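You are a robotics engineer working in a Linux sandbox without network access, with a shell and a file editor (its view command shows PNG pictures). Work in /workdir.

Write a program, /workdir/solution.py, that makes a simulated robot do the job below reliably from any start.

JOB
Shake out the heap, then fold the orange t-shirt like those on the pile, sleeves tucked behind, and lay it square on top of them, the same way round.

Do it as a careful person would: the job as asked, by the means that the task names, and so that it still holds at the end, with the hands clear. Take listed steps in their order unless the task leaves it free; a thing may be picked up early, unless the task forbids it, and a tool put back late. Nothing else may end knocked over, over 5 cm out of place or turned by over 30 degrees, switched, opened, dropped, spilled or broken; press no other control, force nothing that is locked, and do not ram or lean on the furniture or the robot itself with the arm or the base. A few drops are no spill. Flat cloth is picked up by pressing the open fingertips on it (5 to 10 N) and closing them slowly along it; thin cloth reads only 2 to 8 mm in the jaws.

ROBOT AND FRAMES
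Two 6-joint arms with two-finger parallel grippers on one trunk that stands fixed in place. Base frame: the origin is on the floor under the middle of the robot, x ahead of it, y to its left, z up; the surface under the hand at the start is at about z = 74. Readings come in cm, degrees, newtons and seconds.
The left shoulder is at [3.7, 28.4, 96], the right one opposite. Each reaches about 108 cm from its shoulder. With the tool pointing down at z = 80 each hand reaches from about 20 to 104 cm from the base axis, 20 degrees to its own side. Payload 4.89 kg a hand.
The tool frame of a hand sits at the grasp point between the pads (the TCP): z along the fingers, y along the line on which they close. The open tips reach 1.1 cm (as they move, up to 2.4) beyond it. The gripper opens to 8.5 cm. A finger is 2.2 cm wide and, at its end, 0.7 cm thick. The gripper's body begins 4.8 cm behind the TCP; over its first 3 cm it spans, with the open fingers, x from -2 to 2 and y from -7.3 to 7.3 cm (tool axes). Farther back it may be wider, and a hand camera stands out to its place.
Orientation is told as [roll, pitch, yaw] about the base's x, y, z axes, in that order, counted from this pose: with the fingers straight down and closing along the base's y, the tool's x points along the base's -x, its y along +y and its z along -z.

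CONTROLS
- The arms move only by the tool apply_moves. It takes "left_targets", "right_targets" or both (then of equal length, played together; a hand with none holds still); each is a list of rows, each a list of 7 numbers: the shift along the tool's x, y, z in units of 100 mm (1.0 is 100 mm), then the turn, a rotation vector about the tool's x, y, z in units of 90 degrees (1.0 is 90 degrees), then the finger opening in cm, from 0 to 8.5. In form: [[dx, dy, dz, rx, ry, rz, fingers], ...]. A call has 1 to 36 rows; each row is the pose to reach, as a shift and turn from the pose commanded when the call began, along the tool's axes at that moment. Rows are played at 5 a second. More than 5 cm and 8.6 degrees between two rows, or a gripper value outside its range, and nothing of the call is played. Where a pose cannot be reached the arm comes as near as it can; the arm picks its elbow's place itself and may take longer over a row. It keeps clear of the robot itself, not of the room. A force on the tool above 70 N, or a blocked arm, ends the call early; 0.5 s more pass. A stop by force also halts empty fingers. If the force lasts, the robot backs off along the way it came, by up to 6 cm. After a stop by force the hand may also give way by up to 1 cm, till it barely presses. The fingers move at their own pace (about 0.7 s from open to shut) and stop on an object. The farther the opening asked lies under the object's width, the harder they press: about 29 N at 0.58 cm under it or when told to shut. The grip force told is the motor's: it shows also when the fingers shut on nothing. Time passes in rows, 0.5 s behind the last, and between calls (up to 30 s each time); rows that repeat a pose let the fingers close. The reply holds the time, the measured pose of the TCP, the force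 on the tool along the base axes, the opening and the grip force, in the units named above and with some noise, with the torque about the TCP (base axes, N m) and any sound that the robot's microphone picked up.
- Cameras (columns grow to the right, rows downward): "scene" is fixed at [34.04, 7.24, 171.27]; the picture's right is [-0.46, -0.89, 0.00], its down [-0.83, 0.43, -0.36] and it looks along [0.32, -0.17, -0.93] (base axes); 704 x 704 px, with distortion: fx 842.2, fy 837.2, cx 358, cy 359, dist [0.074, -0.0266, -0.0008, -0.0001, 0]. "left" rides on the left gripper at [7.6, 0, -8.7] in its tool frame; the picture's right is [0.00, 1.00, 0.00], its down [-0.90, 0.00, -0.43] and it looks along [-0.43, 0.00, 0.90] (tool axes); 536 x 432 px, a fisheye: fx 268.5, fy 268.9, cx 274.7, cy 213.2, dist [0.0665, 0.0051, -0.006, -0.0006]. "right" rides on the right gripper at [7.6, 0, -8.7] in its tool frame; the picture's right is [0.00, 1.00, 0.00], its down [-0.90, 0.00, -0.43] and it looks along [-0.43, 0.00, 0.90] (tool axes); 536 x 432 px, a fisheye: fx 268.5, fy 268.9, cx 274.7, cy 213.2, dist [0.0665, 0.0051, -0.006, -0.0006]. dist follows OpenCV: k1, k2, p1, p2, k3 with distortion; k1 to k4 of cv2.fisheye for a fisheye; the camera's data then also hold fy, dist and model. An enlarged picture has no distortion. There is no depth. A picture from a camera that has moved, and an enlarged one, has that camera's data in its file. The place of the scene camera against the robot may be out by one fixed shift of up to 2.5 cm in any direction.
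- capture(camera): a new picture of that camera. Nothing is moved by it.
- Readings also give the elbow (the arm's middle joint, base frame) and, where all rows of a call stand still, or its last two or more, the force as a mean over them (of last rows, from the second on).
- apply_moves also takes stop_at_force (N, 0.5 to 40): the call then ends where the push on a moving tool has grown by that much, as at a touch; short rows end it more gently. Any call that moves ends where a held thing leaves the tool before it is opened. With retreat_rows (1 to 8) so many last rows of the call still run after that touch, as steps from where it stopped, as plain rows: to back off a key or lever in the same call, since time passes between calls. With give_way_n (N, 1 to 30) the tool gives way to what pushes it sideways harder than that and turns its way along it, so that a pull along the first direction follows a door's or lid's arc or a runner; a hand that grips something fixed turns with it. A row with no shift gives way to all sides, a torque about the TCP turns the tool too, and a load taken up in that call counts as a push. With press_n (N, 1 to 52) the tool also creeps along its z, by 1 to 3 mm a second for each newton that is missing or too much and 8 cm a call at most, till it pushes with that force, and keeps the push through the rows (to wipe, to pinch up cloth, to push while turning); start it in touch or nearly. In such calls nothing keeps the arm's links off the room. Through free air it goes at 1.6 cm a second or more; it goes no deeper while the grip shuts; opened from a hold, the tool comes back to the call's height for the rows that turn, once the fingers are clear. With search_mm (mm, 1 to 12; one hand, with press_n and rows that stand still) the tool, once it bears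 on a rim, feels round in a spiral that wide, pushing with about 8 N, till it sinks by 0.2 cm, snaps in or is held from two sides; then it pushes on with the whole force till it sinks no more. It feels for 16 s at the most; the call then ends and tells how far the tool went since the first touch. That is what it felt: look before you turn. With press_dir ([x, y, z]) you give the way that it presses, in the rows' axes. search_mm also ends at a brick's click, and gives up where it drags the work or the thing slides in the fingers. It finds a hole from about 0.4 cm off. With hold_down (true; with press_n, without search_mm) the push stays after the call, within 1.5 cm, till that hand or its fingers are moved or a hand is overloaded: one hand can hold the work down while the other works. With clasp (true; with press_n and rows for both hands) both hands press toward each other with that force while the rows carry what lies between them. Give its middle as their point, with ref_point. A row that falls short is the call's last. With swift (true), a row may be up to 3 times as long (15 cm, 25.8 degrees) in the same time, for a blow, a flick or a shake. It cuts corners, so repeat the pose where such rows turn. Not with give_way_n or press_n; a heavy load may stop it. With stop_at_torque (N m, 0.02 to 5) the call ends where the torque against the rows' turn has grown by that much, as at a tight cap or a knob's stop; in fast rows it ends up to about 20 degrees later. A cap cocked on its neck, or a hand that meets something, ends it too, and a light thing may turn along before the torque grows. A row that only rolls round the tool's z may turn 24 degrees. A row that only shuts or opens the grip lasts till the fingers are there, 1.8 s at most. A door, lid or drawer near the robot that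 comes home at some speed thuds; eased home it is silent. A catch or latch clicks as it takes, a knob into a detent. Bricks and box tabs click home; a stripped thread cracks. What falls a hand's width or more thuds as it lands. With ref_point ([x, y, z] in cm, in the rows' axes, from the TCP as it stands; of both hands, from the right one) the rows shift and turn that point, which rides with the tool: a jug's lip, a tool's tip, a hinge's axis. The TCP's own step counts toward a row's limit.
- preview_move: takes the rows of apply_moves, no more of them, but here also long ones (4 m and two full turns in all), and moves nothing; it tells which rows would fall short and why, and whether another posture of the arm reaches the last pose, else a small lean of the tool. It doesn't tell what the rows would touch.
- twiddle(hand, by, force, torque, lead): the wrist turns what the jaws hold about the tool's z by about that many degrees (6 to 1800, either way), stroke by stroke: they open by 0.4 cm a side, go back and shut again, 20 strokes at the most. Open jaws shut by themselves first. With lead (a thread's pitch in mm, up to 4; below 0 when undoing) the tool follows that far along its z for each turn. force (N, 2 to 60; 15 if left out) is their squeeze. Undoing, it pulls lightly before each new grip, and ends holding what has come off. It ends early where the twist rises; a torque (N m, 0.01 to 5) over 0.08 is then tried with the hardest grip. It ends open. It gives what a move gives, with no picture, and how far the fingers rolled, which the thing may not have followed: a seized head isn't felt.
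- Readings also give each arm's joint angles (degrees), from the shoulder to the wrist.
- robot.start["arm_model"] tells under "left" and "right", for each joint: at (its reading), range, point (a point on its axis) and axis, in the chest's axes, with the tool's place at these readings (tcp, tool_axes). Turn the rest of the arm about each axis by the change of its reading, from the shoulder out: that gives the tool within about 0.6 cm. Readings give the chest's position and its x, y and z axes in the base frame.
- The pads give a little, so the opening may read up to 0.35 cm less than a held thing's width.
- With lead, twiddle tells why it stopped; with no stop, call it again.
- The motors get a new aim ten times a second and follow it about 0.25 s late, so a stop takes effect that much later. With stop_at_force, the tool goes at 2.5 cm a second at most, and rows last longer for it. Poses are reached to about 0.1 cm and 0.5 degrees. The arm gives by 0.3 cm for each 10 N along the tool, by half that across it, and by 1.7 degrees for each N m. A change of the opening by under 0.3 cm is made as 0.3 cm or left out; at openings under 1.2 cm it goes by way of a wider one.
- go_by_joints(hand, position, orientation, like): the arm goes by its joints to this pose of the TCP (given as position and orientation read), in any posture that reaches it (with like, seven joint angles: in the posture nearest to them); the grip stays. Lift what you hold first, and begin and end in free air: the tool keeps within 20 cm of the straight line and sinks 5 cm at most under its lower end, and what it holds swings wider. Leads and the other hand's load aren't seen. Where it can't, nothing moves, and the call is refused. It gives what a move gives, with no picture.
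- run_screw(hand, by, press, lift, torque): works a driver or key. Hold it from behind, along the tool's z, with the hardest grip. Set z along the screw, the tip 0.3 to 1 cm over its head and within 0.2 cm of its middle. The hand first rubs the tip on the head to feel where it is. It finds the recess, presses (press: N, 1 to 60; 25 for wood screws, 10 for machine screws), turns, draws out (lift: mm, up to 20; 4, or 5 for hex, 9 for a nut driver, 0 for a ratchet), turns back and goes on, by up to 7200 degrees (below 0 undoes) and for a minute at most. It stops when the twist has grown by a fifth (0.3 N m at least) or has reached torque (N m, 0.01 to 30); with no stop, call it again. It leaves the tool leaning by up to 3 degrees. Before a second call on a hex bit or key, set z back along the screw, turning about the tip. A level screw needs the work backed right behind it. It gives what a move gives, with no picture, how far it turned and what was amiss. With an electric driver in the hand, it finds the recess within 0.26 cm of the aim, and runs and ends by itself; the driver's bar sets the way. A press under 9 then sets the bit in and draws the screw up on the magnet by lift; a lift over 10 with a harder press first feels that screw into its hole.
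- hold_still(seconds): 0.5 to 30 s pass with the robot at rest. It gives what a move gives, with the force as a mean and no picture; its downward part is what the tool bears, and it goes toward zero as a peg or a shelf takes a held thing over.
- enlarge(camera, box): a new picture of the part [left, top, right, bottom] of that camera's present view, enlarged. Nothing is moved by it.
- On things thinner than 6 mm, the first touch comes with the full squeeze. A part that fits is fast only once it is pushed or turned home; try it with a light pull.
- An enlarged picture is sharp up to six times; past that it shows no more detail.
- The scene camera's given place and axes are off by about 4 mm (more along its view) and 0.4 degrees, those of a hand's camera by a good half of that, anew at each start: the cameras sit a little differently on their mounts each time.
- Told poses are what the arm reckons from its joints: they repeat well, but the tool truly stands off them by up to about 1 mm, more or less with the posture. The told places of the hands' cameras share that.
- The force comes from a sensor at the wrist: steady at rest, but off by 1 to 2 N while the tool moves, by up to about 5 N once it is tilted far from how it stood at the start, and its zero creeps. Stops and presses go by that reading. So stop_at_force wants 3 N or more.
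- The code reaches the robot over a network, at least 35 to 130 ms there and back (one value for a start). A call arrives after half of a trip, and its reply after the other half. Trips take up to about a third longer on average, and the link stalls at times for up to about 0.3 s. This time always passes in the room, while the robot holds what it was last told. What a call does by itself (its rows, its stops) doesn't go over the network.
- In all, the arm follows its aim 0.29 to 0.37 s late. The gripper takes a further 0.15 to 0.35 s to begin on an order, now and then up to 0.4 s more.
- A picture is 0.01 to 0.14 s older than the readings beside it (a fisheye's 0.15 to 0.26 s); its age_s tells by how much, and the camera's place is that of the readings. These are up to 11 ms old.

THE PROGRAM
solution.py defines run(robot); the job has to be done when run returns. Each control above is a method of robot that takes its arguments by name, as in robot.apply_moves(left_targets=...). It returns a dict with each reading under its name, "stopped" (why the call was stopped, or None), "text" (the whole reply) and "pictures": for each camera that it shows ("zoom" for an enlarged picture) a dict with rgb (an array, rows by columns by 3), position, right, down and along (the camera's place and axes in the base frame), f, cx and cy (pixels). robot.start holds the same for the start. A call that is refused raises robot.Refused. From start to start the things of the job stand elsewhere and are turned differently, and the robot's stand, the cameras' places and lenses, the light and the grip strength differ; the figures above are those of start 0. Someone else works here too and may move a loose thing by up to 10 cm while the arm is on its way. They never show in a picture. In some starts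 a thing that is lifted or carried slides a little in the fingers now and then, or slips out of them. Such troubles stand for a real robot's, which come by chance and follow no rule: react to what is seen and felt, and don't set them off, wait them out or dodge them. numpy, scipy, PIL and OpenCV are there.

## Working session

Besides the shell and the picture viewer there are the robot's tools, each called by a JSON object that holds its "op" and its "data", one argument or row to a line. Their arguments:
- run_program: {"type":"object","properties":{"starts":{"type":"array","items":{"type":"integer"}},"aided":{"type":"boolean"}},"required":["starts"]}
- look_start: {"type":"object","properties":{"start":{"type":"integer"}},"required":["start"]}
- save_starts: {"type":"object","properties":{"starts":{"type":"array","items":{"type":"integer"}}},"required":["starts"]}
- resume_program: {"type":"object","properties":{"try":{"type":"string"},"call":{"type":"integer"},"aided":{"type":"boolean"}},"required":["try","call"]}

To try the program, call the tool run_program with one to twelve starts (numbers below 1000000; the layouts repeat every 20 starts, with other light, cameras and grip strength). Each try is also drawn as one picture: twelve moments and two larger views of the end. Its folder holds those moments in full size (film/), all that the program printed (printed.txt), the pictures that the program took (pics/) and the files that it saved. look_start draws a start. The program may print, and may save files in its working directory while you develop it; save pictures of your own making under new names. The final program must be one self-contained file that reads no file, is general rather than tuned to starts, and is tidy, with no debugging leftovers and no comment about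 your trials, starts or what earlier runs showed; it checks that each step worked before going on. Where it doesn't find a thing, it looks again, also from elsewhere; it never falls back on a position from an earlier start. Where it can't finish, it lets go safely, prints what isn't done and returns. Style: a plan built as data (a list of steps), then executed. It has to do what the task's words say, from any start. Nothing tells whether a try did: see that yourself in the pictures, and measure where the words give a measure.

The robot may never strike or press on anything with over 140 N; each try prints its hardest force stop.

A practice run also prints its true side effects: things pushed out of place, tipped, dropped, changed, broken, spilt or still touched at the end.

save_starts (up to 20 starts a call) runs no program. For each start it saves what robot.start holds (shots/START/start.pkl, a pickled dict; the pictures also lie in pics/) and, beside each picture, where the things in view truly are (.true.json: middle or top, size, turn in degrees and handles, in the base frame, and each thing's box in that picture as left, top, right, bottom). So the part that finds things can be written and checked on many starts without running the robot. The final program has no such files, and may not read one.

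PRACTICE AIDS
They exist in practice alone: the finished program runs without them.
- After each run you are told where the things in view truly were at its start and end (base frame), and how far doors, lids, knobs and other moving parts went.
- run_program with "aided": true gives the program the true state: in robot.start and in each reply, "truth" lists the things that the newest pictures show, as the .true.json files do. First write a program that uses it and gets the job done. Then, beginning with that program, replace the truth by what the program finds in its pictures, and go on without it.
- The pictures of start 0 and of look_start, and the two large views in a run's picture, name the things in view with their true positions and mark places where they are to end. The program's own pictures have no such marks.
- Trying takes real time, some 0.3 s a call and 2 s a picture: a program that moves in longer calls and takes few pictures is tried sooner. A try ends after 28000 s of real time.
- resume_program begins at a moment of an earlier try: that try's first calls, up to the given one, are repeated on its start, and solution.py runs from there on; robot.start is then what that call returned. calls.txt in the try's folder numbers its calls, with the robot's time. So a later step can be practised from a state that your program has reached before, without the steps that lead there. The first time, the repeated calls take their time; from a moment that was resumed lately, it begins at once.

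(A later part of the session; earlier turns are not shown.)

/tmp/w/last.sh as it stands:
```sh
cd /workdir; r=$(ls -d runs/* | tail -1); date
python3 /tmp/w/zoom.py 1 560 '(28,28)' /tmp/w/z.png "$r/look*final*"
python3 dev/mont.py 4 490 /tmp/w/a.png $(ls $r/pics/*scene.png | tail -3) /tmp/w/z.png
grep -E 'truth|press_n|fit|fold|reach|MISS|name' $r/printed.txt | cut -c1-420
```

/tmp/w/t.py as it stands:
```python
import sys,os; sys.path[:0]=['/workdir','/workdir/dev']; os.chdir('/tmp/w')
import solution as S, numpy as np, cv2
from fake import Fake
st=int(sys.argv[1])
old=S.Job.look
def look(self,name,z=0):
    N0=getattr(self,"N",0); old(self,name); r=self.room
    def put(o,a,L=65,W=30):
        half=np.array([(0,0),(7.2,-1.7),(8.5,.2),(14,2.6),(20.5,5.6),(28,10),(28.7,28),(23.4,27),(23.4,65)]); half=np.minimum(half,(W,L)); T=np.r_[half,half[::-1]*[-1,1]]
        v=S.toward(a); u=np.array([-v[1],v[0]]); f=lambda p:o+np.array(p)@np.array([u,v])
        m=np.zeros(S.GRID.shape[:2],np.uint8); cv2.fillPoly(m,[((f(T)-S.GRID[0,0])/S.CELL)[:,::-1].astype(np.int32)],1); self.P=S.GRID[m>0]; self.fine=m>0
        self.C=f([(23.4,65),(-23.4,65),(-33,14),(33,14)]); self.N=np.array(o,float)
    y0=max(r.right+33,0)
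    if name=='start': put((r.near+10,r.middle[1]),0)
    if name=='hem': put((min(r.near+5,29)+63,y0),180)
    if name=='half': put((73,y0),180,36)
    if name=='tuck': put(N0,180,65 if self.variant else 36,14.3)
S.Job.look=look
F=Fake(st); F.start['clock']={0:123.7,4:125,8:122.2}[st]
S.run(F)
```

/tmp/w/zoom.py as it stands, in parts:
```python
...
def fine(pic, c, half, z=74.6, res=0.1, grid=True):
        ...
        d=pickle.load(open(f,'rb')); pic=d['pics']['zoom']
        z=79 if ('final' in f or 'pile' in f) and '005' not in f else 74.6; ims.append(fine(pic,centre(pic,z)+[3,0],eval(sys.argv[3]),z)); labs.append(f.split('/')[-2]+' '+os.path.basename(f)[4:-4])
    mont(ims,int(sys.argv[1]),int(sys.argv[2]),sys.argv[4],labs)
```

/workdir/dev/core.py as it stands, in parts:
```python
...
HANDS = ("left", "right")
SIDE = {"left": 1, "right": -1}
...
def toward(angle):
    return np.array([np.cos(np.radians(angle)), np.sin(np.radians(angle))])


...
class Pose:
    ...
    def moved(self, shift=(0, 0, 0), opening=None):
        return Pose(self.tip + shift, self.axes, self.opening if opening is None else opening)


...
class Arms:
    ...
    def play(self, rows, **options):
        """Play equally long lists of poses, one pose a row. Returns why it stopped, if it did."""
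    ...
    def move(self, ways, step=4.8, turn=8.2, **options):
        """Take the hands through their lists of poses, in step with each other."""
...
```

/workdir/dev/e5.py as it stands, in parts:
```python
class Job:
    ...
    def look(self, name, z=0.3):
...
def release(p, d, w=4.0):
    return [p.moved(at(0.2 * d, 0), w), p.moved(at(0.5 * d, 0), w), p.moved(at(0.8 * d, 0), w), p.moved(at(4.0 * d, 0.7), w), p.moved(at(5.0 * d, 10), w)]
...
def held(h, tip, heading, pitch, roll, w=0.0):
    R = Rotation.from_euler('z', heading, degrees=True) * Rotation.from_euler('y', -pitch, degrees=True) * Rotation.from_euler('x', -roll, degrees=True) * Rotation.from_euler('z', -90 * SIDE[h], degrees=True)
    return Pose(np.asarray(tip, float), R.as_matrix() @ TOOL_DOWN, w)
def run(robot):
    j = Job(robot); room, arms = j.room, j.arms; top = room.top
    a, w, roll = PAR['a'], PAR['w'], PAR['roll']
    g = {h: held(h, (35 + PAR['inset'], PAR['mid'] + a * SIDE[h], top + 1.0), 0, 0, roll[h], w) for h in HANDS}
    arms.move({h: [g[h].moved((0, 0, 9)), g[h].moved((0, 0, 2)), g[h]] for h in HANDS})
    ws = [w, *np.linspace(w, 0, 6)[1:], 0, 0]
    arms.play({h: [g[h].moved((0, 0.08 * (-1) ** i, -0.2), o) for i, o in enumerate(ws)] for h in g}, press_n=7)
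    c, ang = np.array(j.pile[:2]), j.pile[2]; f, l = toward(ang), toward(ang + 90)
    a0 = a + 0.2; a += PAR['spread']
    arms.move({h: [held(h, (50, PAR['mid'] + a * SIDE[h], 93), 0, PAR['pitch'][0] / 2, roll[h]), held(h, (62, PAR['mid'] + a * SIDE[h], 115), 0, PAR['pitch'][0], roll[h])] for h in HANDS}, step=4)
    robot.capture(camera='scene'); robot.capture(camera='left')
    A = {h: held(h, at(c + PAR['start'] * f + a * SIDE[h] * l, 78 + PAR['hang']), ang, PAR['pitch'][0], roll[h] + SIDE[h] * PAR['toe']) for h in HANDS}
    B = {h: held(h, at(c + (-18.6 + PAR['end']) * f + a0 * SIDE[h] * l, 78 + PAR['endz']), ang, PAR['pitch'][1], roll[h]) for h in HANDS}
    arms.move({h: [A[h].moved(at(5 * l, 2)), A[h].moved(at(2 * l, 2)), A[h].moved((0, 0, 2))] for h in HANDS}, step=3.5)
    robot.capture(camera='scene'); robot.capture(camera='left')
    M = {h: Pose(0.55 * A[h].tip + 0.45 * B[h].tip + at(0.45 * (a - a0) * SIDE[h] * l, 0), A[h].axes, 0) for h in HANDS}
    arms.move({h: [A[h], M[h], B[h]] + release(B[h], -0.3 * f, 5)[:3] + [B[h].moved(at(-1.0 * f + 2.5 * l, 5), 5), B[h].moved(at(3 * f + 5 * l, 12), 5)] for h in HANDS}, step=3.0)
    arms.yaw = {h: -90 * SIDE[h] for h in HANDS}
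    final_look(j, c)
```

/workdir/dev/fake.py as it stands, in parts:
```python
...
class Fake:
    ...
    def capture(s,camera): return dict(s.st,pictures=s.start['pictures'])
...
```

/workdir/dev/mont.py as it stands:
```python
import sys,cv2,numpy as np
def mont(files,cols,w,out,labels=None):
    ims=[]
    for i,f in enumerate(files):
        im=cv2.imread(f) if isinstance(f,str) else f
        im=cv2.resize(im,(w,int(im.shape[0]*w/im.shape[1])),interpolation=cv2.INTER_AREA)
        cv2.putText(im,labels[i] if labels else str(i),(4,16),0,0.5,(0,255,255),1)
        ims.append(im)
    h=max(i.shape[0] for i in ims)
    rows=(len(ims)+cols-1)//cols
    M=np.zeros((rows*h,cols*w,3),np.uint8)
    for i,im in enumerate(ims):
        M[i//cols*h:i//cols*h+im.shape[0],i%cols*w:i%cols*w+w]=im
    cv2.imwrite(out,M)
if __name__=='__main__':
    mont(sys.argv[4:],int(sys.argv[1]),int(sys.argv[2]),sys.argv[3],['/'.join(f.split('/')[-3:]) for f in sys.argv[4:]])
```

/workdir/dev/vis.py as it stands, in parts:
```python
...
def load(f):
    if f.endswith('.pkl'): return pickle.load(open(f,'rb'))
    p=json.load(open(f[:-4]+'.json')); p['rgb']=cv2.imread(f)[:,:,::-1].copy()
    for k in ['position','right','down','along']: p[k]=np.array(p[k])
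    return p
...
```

View /tmp/w/a.png

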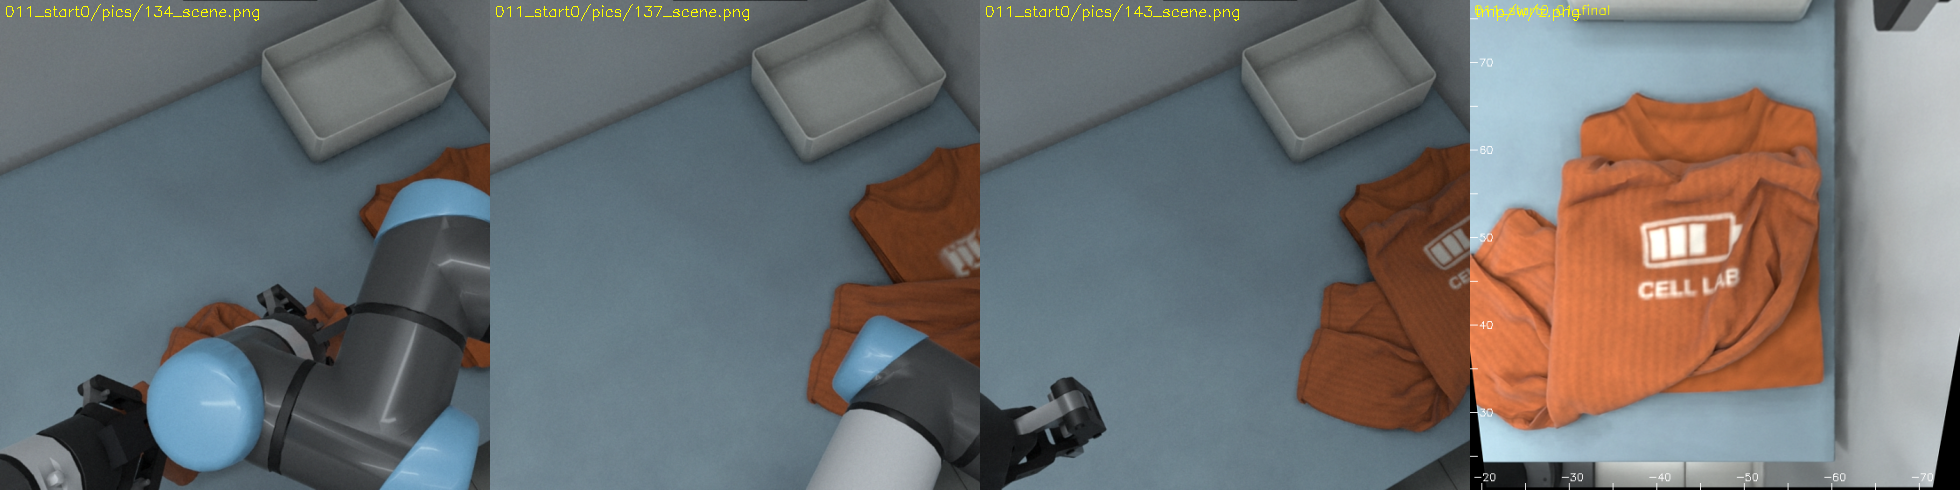

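```bash
cd /workdir; python3 - <<'EOF'
s=open('dev/e5.py').read()
s=s[:s.index('def run(robot):')]
s+='''
def run(robot):
    j = Job(robot); room, arms = j.room, j.arms; top = room.top
    a, w, m, b = PAR['a'], PAR['w'], PAR['mid'], PAR['b']
    roll = {h: 8 * SIDE[h] for h in HANDS}
    g = {h: held(h, (35 + PAR['inset'], m + a * SIDE[h], top + 1.0), 0, 0, roll[h], w) for h in HANDS}
    arms.move({h: [g[h].moved((0, 0, 9)), g[h].moved((0, 0, 2)), g[h]] for h in HANDS})
    ws = [w, *np.linspace(w, 0, 6)[1:], 0, 0]
    arms.play({h: [g[h].moved((0, 0.08 * (-1) ** i, -0.2), o) for i, o in enumerate(ws)] for h in g}, press_n=7)
    p0, p1 = PAR['pitch']; H = PAR['hang']
    def P(h, x, a, z, p): return held(h, (x, m + a * SIDE[h], top + z), 0, p, roll[h])
    arms.move({h: [P(h, 42, a, 8, 0), P(h, 56, b, 22, p0), P(h, 70, b, H + 3, p0)] for h in HANDS}, step=4)
    robot.capture(camera='scene'); robot.capture(camera='left')
    arms.move({h: [P(h, 70, b, H, p0), P(h, 58, b, H - 11, p0)] for h in HANDS}, step=3)
    robot.capture(camera='scene'); robot.capture(camera='left')
    B = {h: P(h, 70 - H, a + 0.2, 2.3, p1) for h in HANDS}
    arms.move({h: [P(h, 48, a + 0.2, H - 21, p1), B[h]] + release(B[h], 0.3 * toward(180), 5)[:3] + [B[h].moved((-1, 0, 8), 5)] for h in HANDS}, step=3.0)
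    robot.capture(camera='scene')
    arms.yaw = {h: -90 * SIDE[h] for h in HANDS}
    j.look('tablefinal')
'''
open('dev/e7.py','w').write(s)
EOF
sed -i "s/and '005' not in f else 74.6/and '005' not in f and 'table' not in f else 75.2/" /tmp/w/zoom.py
cat > dev/var.py <<'EOF'

CASES = [(220, 22, -62, -29.8, (50.4, -45.7, 2), 0)]
PAR = dict(a=9.5, b=5.5, mid=1.7, inset=3.0, w=7.0, hang=33, pitch=(10, 0))
EOF
cat dev/core.py dev/var.py dev/e7.py dev/hooks.py > solution.py
python3 /tmp/w/t.py 0 2>&1 | grep -v '^ *$' | grep -E '!!|Error|drag|line' | cut -c1-330 | sed 's/F\[[^]]*\]//g'
```

```text
(no output)
```

{"op": "resume_program", "data": {
  "try": "006_start0",
  "call": 100,
  "aided": true
}}

```text
start 0: the program ran to its end; ended at 243 s after 15 calls; force stops 0; side effects: none; picture: runs/012_start0/film.png
truly, at the start (base frame, cm): orange t-shirt middle [58.2, -6.7, 78.4], its own corners (two of the hem, then the upper outer ends) [[48.8, -7.5, 74.4], [59.2, -4.9, 74.2], [50.2, -19.3, 75.2], [51.3, -0.8, 74.1]], the middle of its top edge [69.1, -9.9, 74.5], 12% lying open; folded orange t-shirt middle [50.4, -45.7, 76.9], turned -88.0 degrees; folded orange t-shirt middle [52.0, -45.1, 74.9], turned -90.0 degrees; white shirt tub middle [88.6, -44.2, 78.2], turned -90.0 degrees
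truly, at the end (base frame, cm): orange t-shirt middle [48.0, 1.9, 75.7], its own corners (two of the hem, then the upper outer ends) [[48.4, 4.0, 74.1], [45.7, -3.0, 74.1], [54.9, -2.1, 75.3], [56.9, 5.8, 74.1]], the middle of its top edge [67.7, 2.2, 75.1], 32% lying open
```

```bash
bash /tmp/w/last.sh
```

```text
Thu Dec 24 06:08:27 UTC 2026
   #2 rows 8 t 228.1 +2.8 real 25 L [38.0, 11.4, 77.0] [0, -8, -90] o0.83 F[0.7, 0.0, 10.8] R [38.1, -8.0, 77.0] [0, -8, 90] o0.80 F[0.0, 2.5, 9.7] {'press_n': 7} 
   #5 truth [[62.3, 1.9, 88.4], [61.0, -3.3, 90.6], [72.3, -1.3, 89.7], [68.0, 4.9, 83.6]] [76.3, 3.2, 78.4] 0.09 114.0
   #8 truth [[53.3, 2.8, 75.1], [49.3, -2.7, 76.7], [62.1, -1.3, 76.5], [61.5, 5.6, 74.1]] [72.2, 3.6, 75.0] 0.14 100.4
   #13 truth [[48.4, 4.0, 74.1], [45.7, -3.0, 74.1], [54.9, -2.1, 75.3], [56.9, 5.8, 74.1]] [67.7, 2.2, 75.1] 0.32 79.6
```

View /tmp/w/a.png

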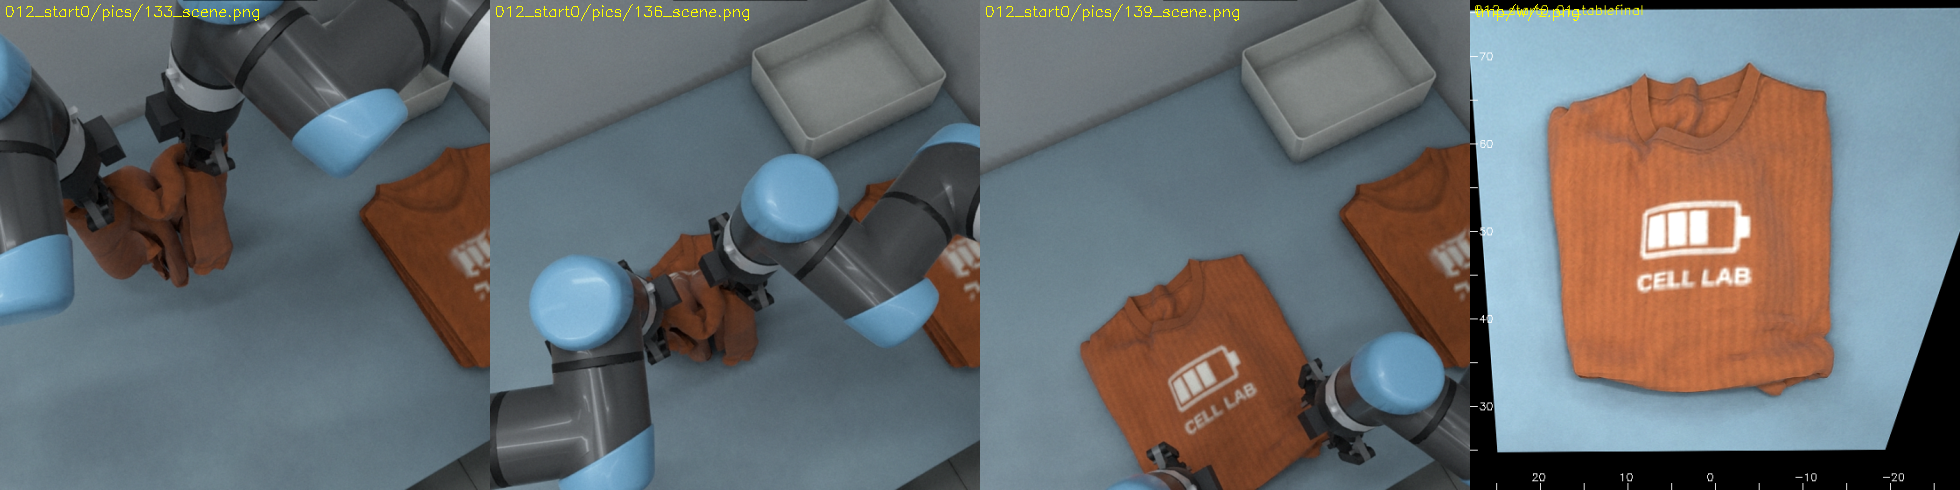

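```bash
cd /workdir; python3 - <<'EOF'
import json,glob
for s in range(0,20):
  T=[t for f in sorted(glob.glob(f'/workdir/shots/{s}/pics/*.true.json')) for t in json.load(open(f))['things'] if 'fold' in t['name']]
  U={t['centre'][2]:t for t in T}
  print(s,[(t['centre'],t['size'],t['yaw']) for k,t in sorted(U.items(),reverse=True)])
EOF
grep -v '^ *$' runs/005_start19/printed.txt | tail -12 | cut -c1-260
cat > /tmp/w/p.py <<'EOF'
import sys; sys.path[:0]=['/tmp/w','/workdir/dev']
from zoom import *
ims=[]
for r in ('010','011'):
    d=pickle.load(open(f'runs/{r}_start0/look01_final.pkl','rb')); ims.append(fine(d['pics']['zoom'],(50.4,-45.7),(24,20),77.5,0.06)); print(d['pics']['zoom']['position'])
ims.append(cv2.imread('runs/012_start0/pics/139_scene.png')[150:550,371:704])
mont(ims,3,600,'/tmp/w/a.png')
EOF
python3 /tmp/w/p.py
```

```text
0 [([50.4, -45.7, 76.9], [28.6, 37.2, 2.0], -88.0), ([52.0, -45.1, 74.9], [28.6, 37.2, 2.0], -90.0)]
1 [([46.0, -46.1, 76.9], [28.6, 37.2, 2.0], -95.0), ([47.7, -46.4, 74.9], [28.6, 37.2, 2.0], -98.0)]
2 [([40.8, -44.2, 76.9], [28.6, 37.2, 2.0], -95.0), ([42.5, -44.5, 74.9], [28.6, 37.2, 2.0], -98.0)]
3 [([57.7, -40.3, 76.9], [28.6, 37.2, 2.0], -87.0), ([59.2, -39.6, 74.9], [28.6, 37.2, 2.0], -90.0)]
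4 [([51.7, -54.5, 76.9], [28.6, 37.2, 2.0], -93.0), ([53.4, -54.7, 74.9], [28.6, 37.2, 2.0], -96.0)]
5 [([47.6, -44.6, 76.9], [28.6, 37.2, 2.0], -75.0), ([48.8, -43.5, 74.9], [28.6, 37.2, 2.0], -78.0)]
6 [([45.6, -45.0, 76.9], [28.6, 37.2, 2.0], -92.0), ([47.3, -44.9, 74.9], [28.6, 37.2, 2.0], -95.0)]
7 [([41.3, -49.3, 76.9], [28.6, 37.2, 2.0], -93.0), ([43.0, -49.3, 74.9], [28.6, 37.2, 2.0], -95.0)]
8 [([42.0, -43.7, 76.9], [28.6, 37.2, 2.0], -95.0), ([43.6, -44.0, 74.9], [28.6, 37.2, 2.0], -97.0)]
9 [([41.1, -46.8, 76.9], [28.6, 37.2, 2.0], -90.0), ([42.8, -46.4, 74.9], [28.6, 37.2, 2.0], -93.0)]
10 [([44.0, -40.5, 76.9], [28.6, 37.2, 2.0], -87.0), ([45.5, -39.8, 74.9], [28.6, 37.2, 2.0], -90.0)]
11 [([44.7, -44.8, 76.9], [28.6, 37.2, 2.0], -88.0), ([46.5, -44.3, 74.9], [28.6, 37.2, 2.0], -91.0)]
12 [([45.6, -52.0, 76.9], [28.6, 37.2, 2.0], -98.0), ([47.2, -52.0, 74.9], [28.6, 37.2, 2.0], -101.0)]
13 [([41.2, -43.3, 76.9], [28.6, 37.2, 2.0], -89.0), ([42.9, -42.8, 74.9], [28.6, 37.2, 2.0], -91.0)]
14 [([41.9, -42.1, 76.9], [28.6, 37.2, 2.0], -88.0), ([43.6, -41.5, 74.9], [28.6, 37.2, 2.0], -91.0)]
15 [([49.3, -45.6, 76.9], [28.6, 37.2, 2.0], -93.0), ([51.0, -45.7, 74.9], [28.6, 37.2, 2.0], -96.0)]
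16 [([44.2, -58.3, 76.9], [28.6, 37.2, 2.0], -94.0), ([45.8, -58.4, 74.9], [28.6, 37.2, 2.0], -96.0)]
17 [([53.4, -43.4, 76.9], [28.6, 37.2, 2.0], -91.0), ([55.1, -43.2, 74.9], [28.6, 37.2, 2.0], -93.0)]
18 [([53.3, -51.6, 76.9], [28.6, 37.2, 2.0], -99.0), ([54.8, -51.5, 74.9], [28.6, 37.2, 2.0], -102.0)]
19 [([43.8, -59.8, 76.9], [28.6, 37.2, 2.0], -88.0), ([45.4, -59.2, 74.9], [28.6, 37.2, 2.0], -90.0)]
LOOK 8 sidefold call 80 area 1709.0625
   #81 rows 20 t 195.3 +5.4 real 10 L [44.3, -23.5, 76.4] [0, 0, -3] o6.08 F[-0.1, 0.1, 2.0] R [67.6, -25.0, 76.6] [0, 0, -3] o6.00 F[-0.2, 0.3, 0.3]  
   #82 rows 8 t 198.6 +3.3 real 34 L [44.0, -23.6, 76.5] [0, 0, -4] o0.00 F[0.5, 1.7, 6.6] R [67.0, -25.0, 76.8] [0, 0, -4] o0.53 F[-1.6, -1.2, 10.4] {'press_n': 7} 
MISSED left
   #83 rows 21 t 203.7 +5.1 real 59 L [66.4, 11.9, 138.9] [16, -8, -91] o0.00 F[0.4, 0.5, -0.2] R [66.4, -12.1, 138.7] [16, 8, -88] o0.48 F[0.7, 0.2, -1.6]  
   #84 truth [[59.5, -1.4, 74.2], [68.7, -8.9, 77.5], [63.3, -5.0, 120.1], [62.2, -12.7, 91.7]] [65.0, -13.5, 128.7] 0.07 138.8
   #86 rows 31 t 211.0 +7.3 real 88 L [68.6, 11.5, 88.1] [0, 0, -90] o4.99 F[-0.2, 0.0, 0.5] R [68.5, -11.3, 88.1] [0, 0, -90] o4.99 F[-0.5, -0.2, -0.2]  
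   #87 rows 13 t 214.5 +3.5 real 9 L [42.1, 18.1, 144.0] [0, 0, 0] o8.52 F[-0.2, 0.6, 0.2] R [41.8, -17.9, 144.0] [0, 0, 0] o8.32 F[-0.6, -0.4, 0.3]  
   #88 rows 1 t 215.7 +1.2 real 2 L [41.8, 17.9, 144.0] [0, -8, 0] o8.52 F[0.6, 0.4, 0.1] R [41.9, -18.0, 144.0] [0, -8, 0] o8.32 F[0.0, -0.5, 0.4]  
   #89 truth [[61.1, -1.2, 74.2], [70.5, -8.2, 74.8], [55.0, -0.2, 76.4], [48.4, -7.6, 74.2]] [59.4, -11.7, 79.2] 0.17 82.5
LOOK 9 final call 91 area 543.25
..........
[ 44.26 -41.49 140.64]
[ 44.13 -41.7  140.64]
```

View /tmp/w/a.png

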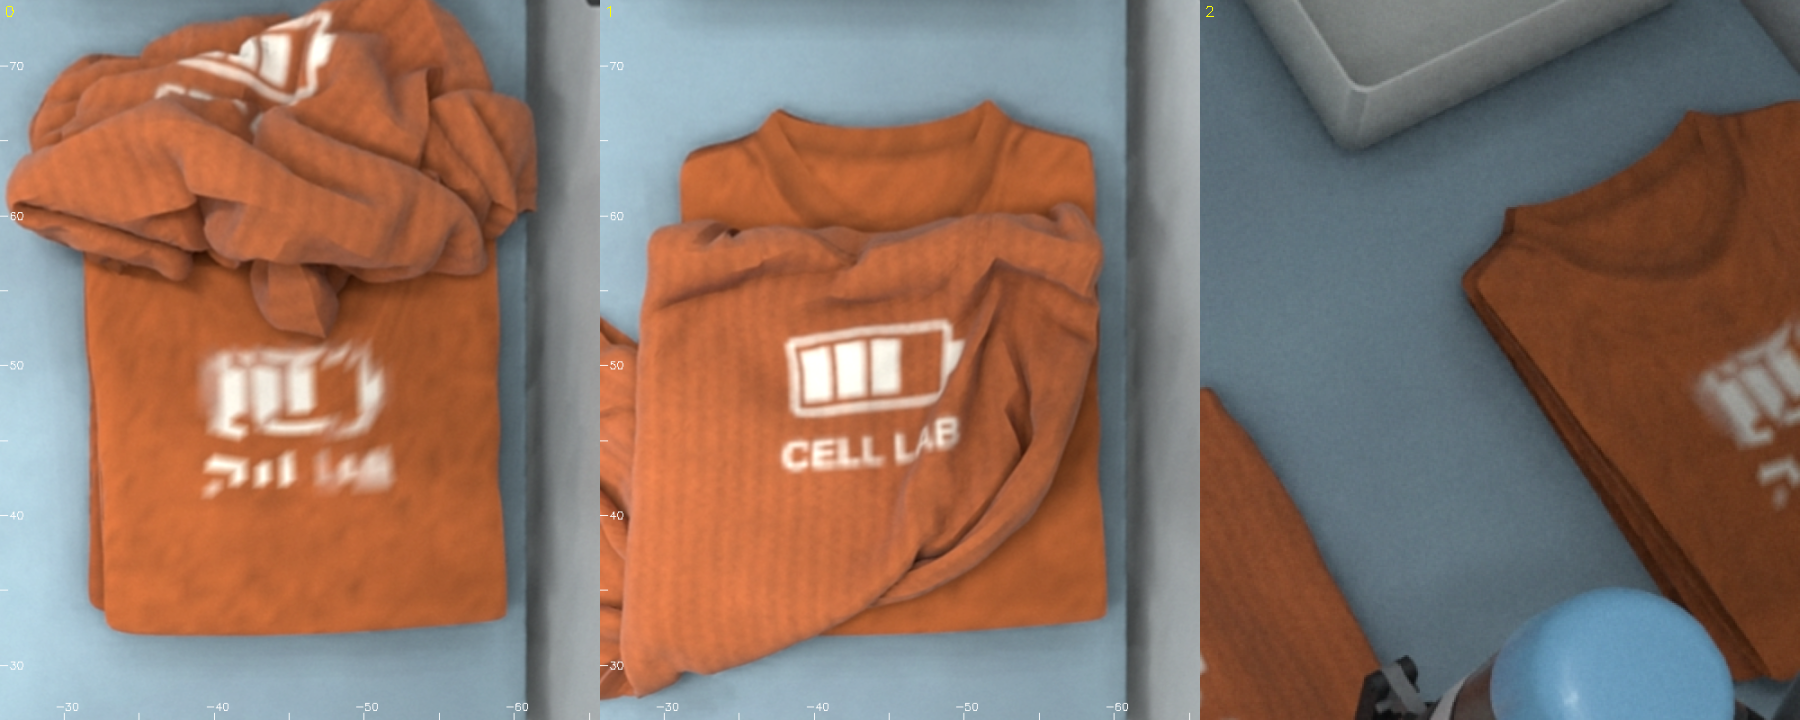

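```bash
cd /workdir; ls; ls dev runs; cat dev/core.py
```

```text
dev
pics
runs
shots
solution.py
start0
dev:
core.py
e1.py
e2.py
e3.py
e4.py
e5.py
e6.py
e7.py
fake.py
hooks.py
kin.py
lib0.py
lib1.py
m.png
m2.png
m_left.png
m_right.png
m_scene.png
mont.py
var.py
vis.py

runs:
002_start0
003_start0
004_start0
004_start2
004_start5
004_start8
005_start0
005_start1
005_start16
005_start19
005_start2
005_start3
005_start4
005_start5
005_start6
005_start7
005_start8
005_start9
006_start0
007_start8
008_start0
009_start0
010_start0
011_start0
012_start0
from dataclasses import dataclass, field

import cv2
import numpy as np
from scipy import ndimage
from scipy.spatial import cKDTree
from scipy.spatial.transform import Rotation

HANDS = ("left", "right")
SIDE = {"left": 1, "right": -1}
OTHER = {"left": "right", "right": "left"}
TOOL_DOWN = np.diag([-1.0, 1.0, -1.0])
WIDE_OPEN = 8.5
EMPTY_JAWS = 0.1


class Setback(Exception):
    """A step did not have its effect."""


def unit(v):
    v = np.asarray(v, float)
    return v / (np.linalg.norm(v, axis=-1, keepdims=True) + 1e-9)


def bearing(v):
    return float(np.degrees(np.arctan2(v[1], v[0])))


def toward(angle):
    return np.array([np.cos(np.radians(angle)), np.sin(np.radians(angle))])


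def wrap(angle, period=360.0):
    return (angle + period / 2) % period - period / 2


def at(xy, z):
    return np.array([xy[0], xy[1], z], float)


@dataclass
class Room:
    """The table: its height, its edges, and the free stretch between the pile and other things."""
    top: float = 74.0
    near: float = 15.0
    far: float = 110.0
    wall: float = -60.0
    right: float = -60.0
    left: float = 60.0

    @property
    def middle(self):
        return np.array([self.near + self.far, self.right + self.left]) / 2


def tip_length(opening):
    """How far the fingertips reach beyond the TCP at this opening."""
    return 2.4 - 5.715 * (1 - np.sqrt(1 - ((opening / 2 - 0.55) / 5.715) ** 2))


def tool_axes(yaw, lean):
    """Axes of a tool turned by yaw, then leaned (degrees along base x, y) away from straight down."""
    lean = np.atleast_2d(lean).astype(float)
    turn = Rotation.from_rotvec(np.c_[lean[:, 1], -lean[:, 0], 0 * lean[:, 0]], degrees=True)
    return (turn * Rotation.from_euler("z", yaw, degrees=True)).as_matrix() @ TOOL_DOWN


@dataclass
class Pose:
    """Place of the fingertips, tool axes and finger opening."""
    tip: np.ndarray
    axes: np.ndarray
    opening: float

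    @property
    def tcp(self):
        return self.tip - tip_length(self.opening) * self.axes[:, 2]

    def moved(self, shift=(0, 0, 0), opening=None):
        return Pose(self.tip + shift, self.axes, self.opening if opening is None else opening)


LEANS = np.array([(x, y) for x in range(-100, 101, 4) for y in range(-100, 101, 4) if np.hypot(x, y) <= 100], float)


class Arms:
    """Both arms, moved by fingertip poses in the base frame."""
    STRETCH = (20.0, 80.0)
    SIDE_OFFSET, WRIST_LINK, HAND_LENGTH = 13.4, 10.0, 26.5

    def __init__(self, robot, room):
        self.robot, self.room, self.state = robot, room, robot.start
        chest = np.array(robot.start["chest position"])
        model = robot.start.get("arm_model")
        self.base = {h: chest + (model[h]["point"][0] if model else [6, 42 * SIDE[h], 0]) for h in HANDS}
        self.grip = {h: min(self.opening(h), WIDE_OPEN) if self.opening(h) > 2 else 0.0 for h in HANDS}
        self.yaw = {h: self.state[h + "_orientation"][2] for h in HANDS}

    def opening(self, hand):
        return self.state[hand + "_opening"]

    def force(self, hand):
        return np.array(self.state[hand + "_wrist_force"])

    def pose(self, hand):
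        axes = Rotation.from_euler("xyz", self.state[hand + "_orientation"], degrees=True).as_matrix() @ TOOL_DOWN
        tip = self.state[hand + "_position"] + tip_length(self.grip[hand]) * axes[:, 2]
        return Pose(tip, axes, self.grip[hand])

    def wrist(self, hand, tip, axes):
        """For each of the tool axes: the wrist's centre, the forearm's end, and the arm plane's normal."""
        centre = tip - self.HAND_LENGTH * axes[:, :, 2]
        out = centre[:, :2] - self.base[hand][:2]
        offset = np.arcsin(np.minimum(self.SIDE_OFFSET / np.linalg.norm(out, axis=1), 1))
        azimuth = np.arctan2(out[:, 1], out[:, 0]) + SIDE[hand] * offset
        normal = np.c_[-np.sin(azimuth), np.cos(azimuth), 0 * azimuth]
        forearm = centre - self.WRIST_LINK * unit(np.cross(axes[:, :, 2], normal)) + SIDE[hand] * self.SIDE_OFFSET * normal
        return centre, forearm, normal

    def strain(self, hand, tip, axes):
        """By how much (cm) each of the tool axes is out of reach or too near a wall or the table."""
        room = self.room
        centre, forearm, normal = self.wrist(hand, tip, axes)
        stretch = np.linalg.norm(forearm - self.base[hand], axis=1)
        excess = [stretch - self.STRETCH[1], self.STRETCH[0] - stretch,
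                  24 - np.linalg.norm((centre - self.base[hand])[:, :2], axis=1),
                  30 * (np.abs((normal * axes[:, :, 2]).sum(1)) - 0.87)]
        bodies = [(forearm, 7.0), (centre, 7.0), (tip + axes @ (7.6, 0, -11.5), 3.5),
                  (tip + axes @ (0, 5, -7.5), 4.0), (tip + axes @ (0, -5, -7.5), 4.0)]
        for point, radius in bodies:
            excess += [room.wall + radius - point[:, 1], point[:, 0] + radius - room.far, room.top + radius - point[:, 2]]
        return np.maximum(excess, 0).sum(0)

    def azimuth(self, hand, tip):
        normal = self.wrist(hand, np.asarray(tip, float), TOOL_DOWN[None])[2][0]
        return bearing(normal) - 90

    def reach(self, hand, tip, yaw=None, opening=None, lean=(0, 0), leans=LEANS):
        """A pose with the fingertips there, leaning off the wished lean no more than reach and walls demand."""
        tip = np.asarray(tip, float)
        azimuth = self.azimuth(hand, tip)
        self.yaw[hand] = np.clip(self.yaw[hand] if yaw is None else yaw, azimuth - 150, azimuth + 150)
        axes = tool_axes(self.yaw[hand], leans)
        best = np.argmin(np.linalg.norm(leans - lean, axis=1) + 100 * self.strain(hand, tip, axes))
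        return Pose(tip, axes[best], self.grip[hand] if opening is None else opening)

    def play(self, rows, **options):
        """Play equally long lists of poses, one pose a row. Returns why it stopped, if it did."""
        for first in range(0, len(next(iter(rows.values()))), 36):
            targets = {}
            for hand, poses in rows.items():
                now, part = self.pose(hand), poses[first:first + 36]
                targets[hand + "_targets"] = [
                    [*(now.axes.T @ (p.tcp - now.tcp) / 10).tolist(),
                     *(Rotation.from_matrix(now.axes.T @ p.axes).as_rotvec(degrees=True) / 90).tolist(),
                     float(p.opening)] for p in part]
                self.grip[hand] = part[-1].opening
            self.state = self.robot.apply_moves(**targets, **options)
            if self.state["stopped"]:
                break
        return self.state["stopped"]

    def move(self, ways, step=4.8, turn=8.2, **options):
        """Take the hands through their lists of poses, in step with each other."""
        here = {h: self.pose(h) for h in ways}
        rows = {h: [] for h in ways}
        for k in range(max(map(len, ways.values()))):
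            goal = {h: way[min(k, len(way) - 1)] for h, way in ways.items()}
            spin = {h: Rotation.from_matrix(here[h].axes.T @ goal[h].axes).as_rotvec(degrees=True) for h in ways}
            count = max(1, *(int(np.ceil(max(np.linalg.norm(goal[h].tcp - here[h].tcp) / step,
                                             np.linalg.norm(spin[h]) / turn))) for h in ways))
            for h in ways:
                for s in np.arange(1, count + 1) / count:
                    axes = here[h].axes @ Rotation.from_rotvec(s * spin[h], degrees=True).as_matrix()
                    opening = (1 - s) * here[h].opening + s * goal[h].opening
                    tcp = (1 - s) * here[h].tcp + s * goal[h].tcp
                    rows[h].append(Pose(tcp + tip_length(opening) * axes[:, 2], axes, min(opening, WIDE_OPEN)))
            here = goal
        stopped = self.play(rows, **options)
        if stopped and "stop_at_force" not in options:
            raise Setback(stopped)
        return stopped

    def swing(self, start, goal, yaws, opening=None):
        """Ways that take both hands from start to goal, turning about their middle so that they stay apart."""
        def describe(tips):
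            across = tips["left"] - tips["right"]
            return np.r_[(tips["left"] + tips["right"]) / 2, wrap(bearing(across) - 90), np.linalg.norm(across[:2]), across[2]]
        first, last, yaw0 = describe(start), describe(goal), dict(self.yaw)
        count = int(abs(last[3] - first[3]) // 25) + 1
        ways = {h: [] for h in HANDS}
        for s in np.arange(1, count + 1) / count:
            now = (1 - s) * first + s * last
            across = at(now[4] * toward(now[3] + 90), now[5])
            for h in HANDS:
                ways[h].append(self.reach(h, now[:3] + SIDE[h] * across / 2, (1 - s) * yaw0[h] + s * yaws[h], opening))
        return ways

    def tips(self):
        return {h: self.pose(h).tip for h in HANDS}


def project(picture, points):
    """Pixels at which a picture shows these points of the base frame."""
    rays = np.asarray(points, float) - picture["position"]
    x, y, z = (rays @ picture[axis] for axis in ("right", "down", "along"))
    if picture.get("model") == "fisheye":
        radius = np.hypot(x, y) + 1e-9
        angle = np.minimum(np.arctan2(radius, z), 1.4)
        scale = angle * np.polyval([*picture["dist"][::-1], 1], angle ** 2) / radius
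    else:
        scale = 1 / np.maximum(z, 1e-3)
    return np.stack([picture["f"] * x * scale + picture["cx"],
                     picture.get("fy", picture["f"]) * y * scale + picture["cy"]], -1)


CELL = 0.25
GRID = np.stack(np.meshgrid(np.arange(8, 115, CELL), np.arange(-90, 80, CELL), indexing="ij"), -1)


def top_view(picture, height):
    """The picture laid onto a level plane, one pixel per cell of GRID; black where it shows nothing."""
    pixels = project(picture, np.dstack([GRID, np.full(GRID.shape[:2], height)])).astype(np.float32)
    view = cv2.remap(picture["rgb"], pixels[..., 0], pixels[..., 1], cv2.INTER_LINEAR, borderMode=cv2.BORDER_REPLICATE)
    rows, columns = picture["rgb"].shape[:2]
    view[((pixels < 0) | (pixels > (columns - 1, rows - 1))).any(-1)] = 0
    return view


def warmth(view):
    """Red over blue, whatever the brightness."""
    view = cv2.GaussianBlur(view.astype(np.float32), (0, 0), 0.7)
    return (view[..., 0] - view[..., 2]) / (view.sum(-1) + 20)


def is_orange(view):
    return warmth(view) > 0.14


def grown(mask, by):
    """A mask grown (or, below zero, shrunk) by so many cm."""
    if by < 0:
        return ~grown(~mask, -by)
    return cv2.distanceTransform((~mask).astype(np.uint8), cv2.DIST_L2, 5) <= by / CELL


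def largest(mask):
    labels, count = ndimage.label(mask)
    return labels == 1 + np.argmax(np.bincount(labels.ravel())[1:]) if count else mask
```

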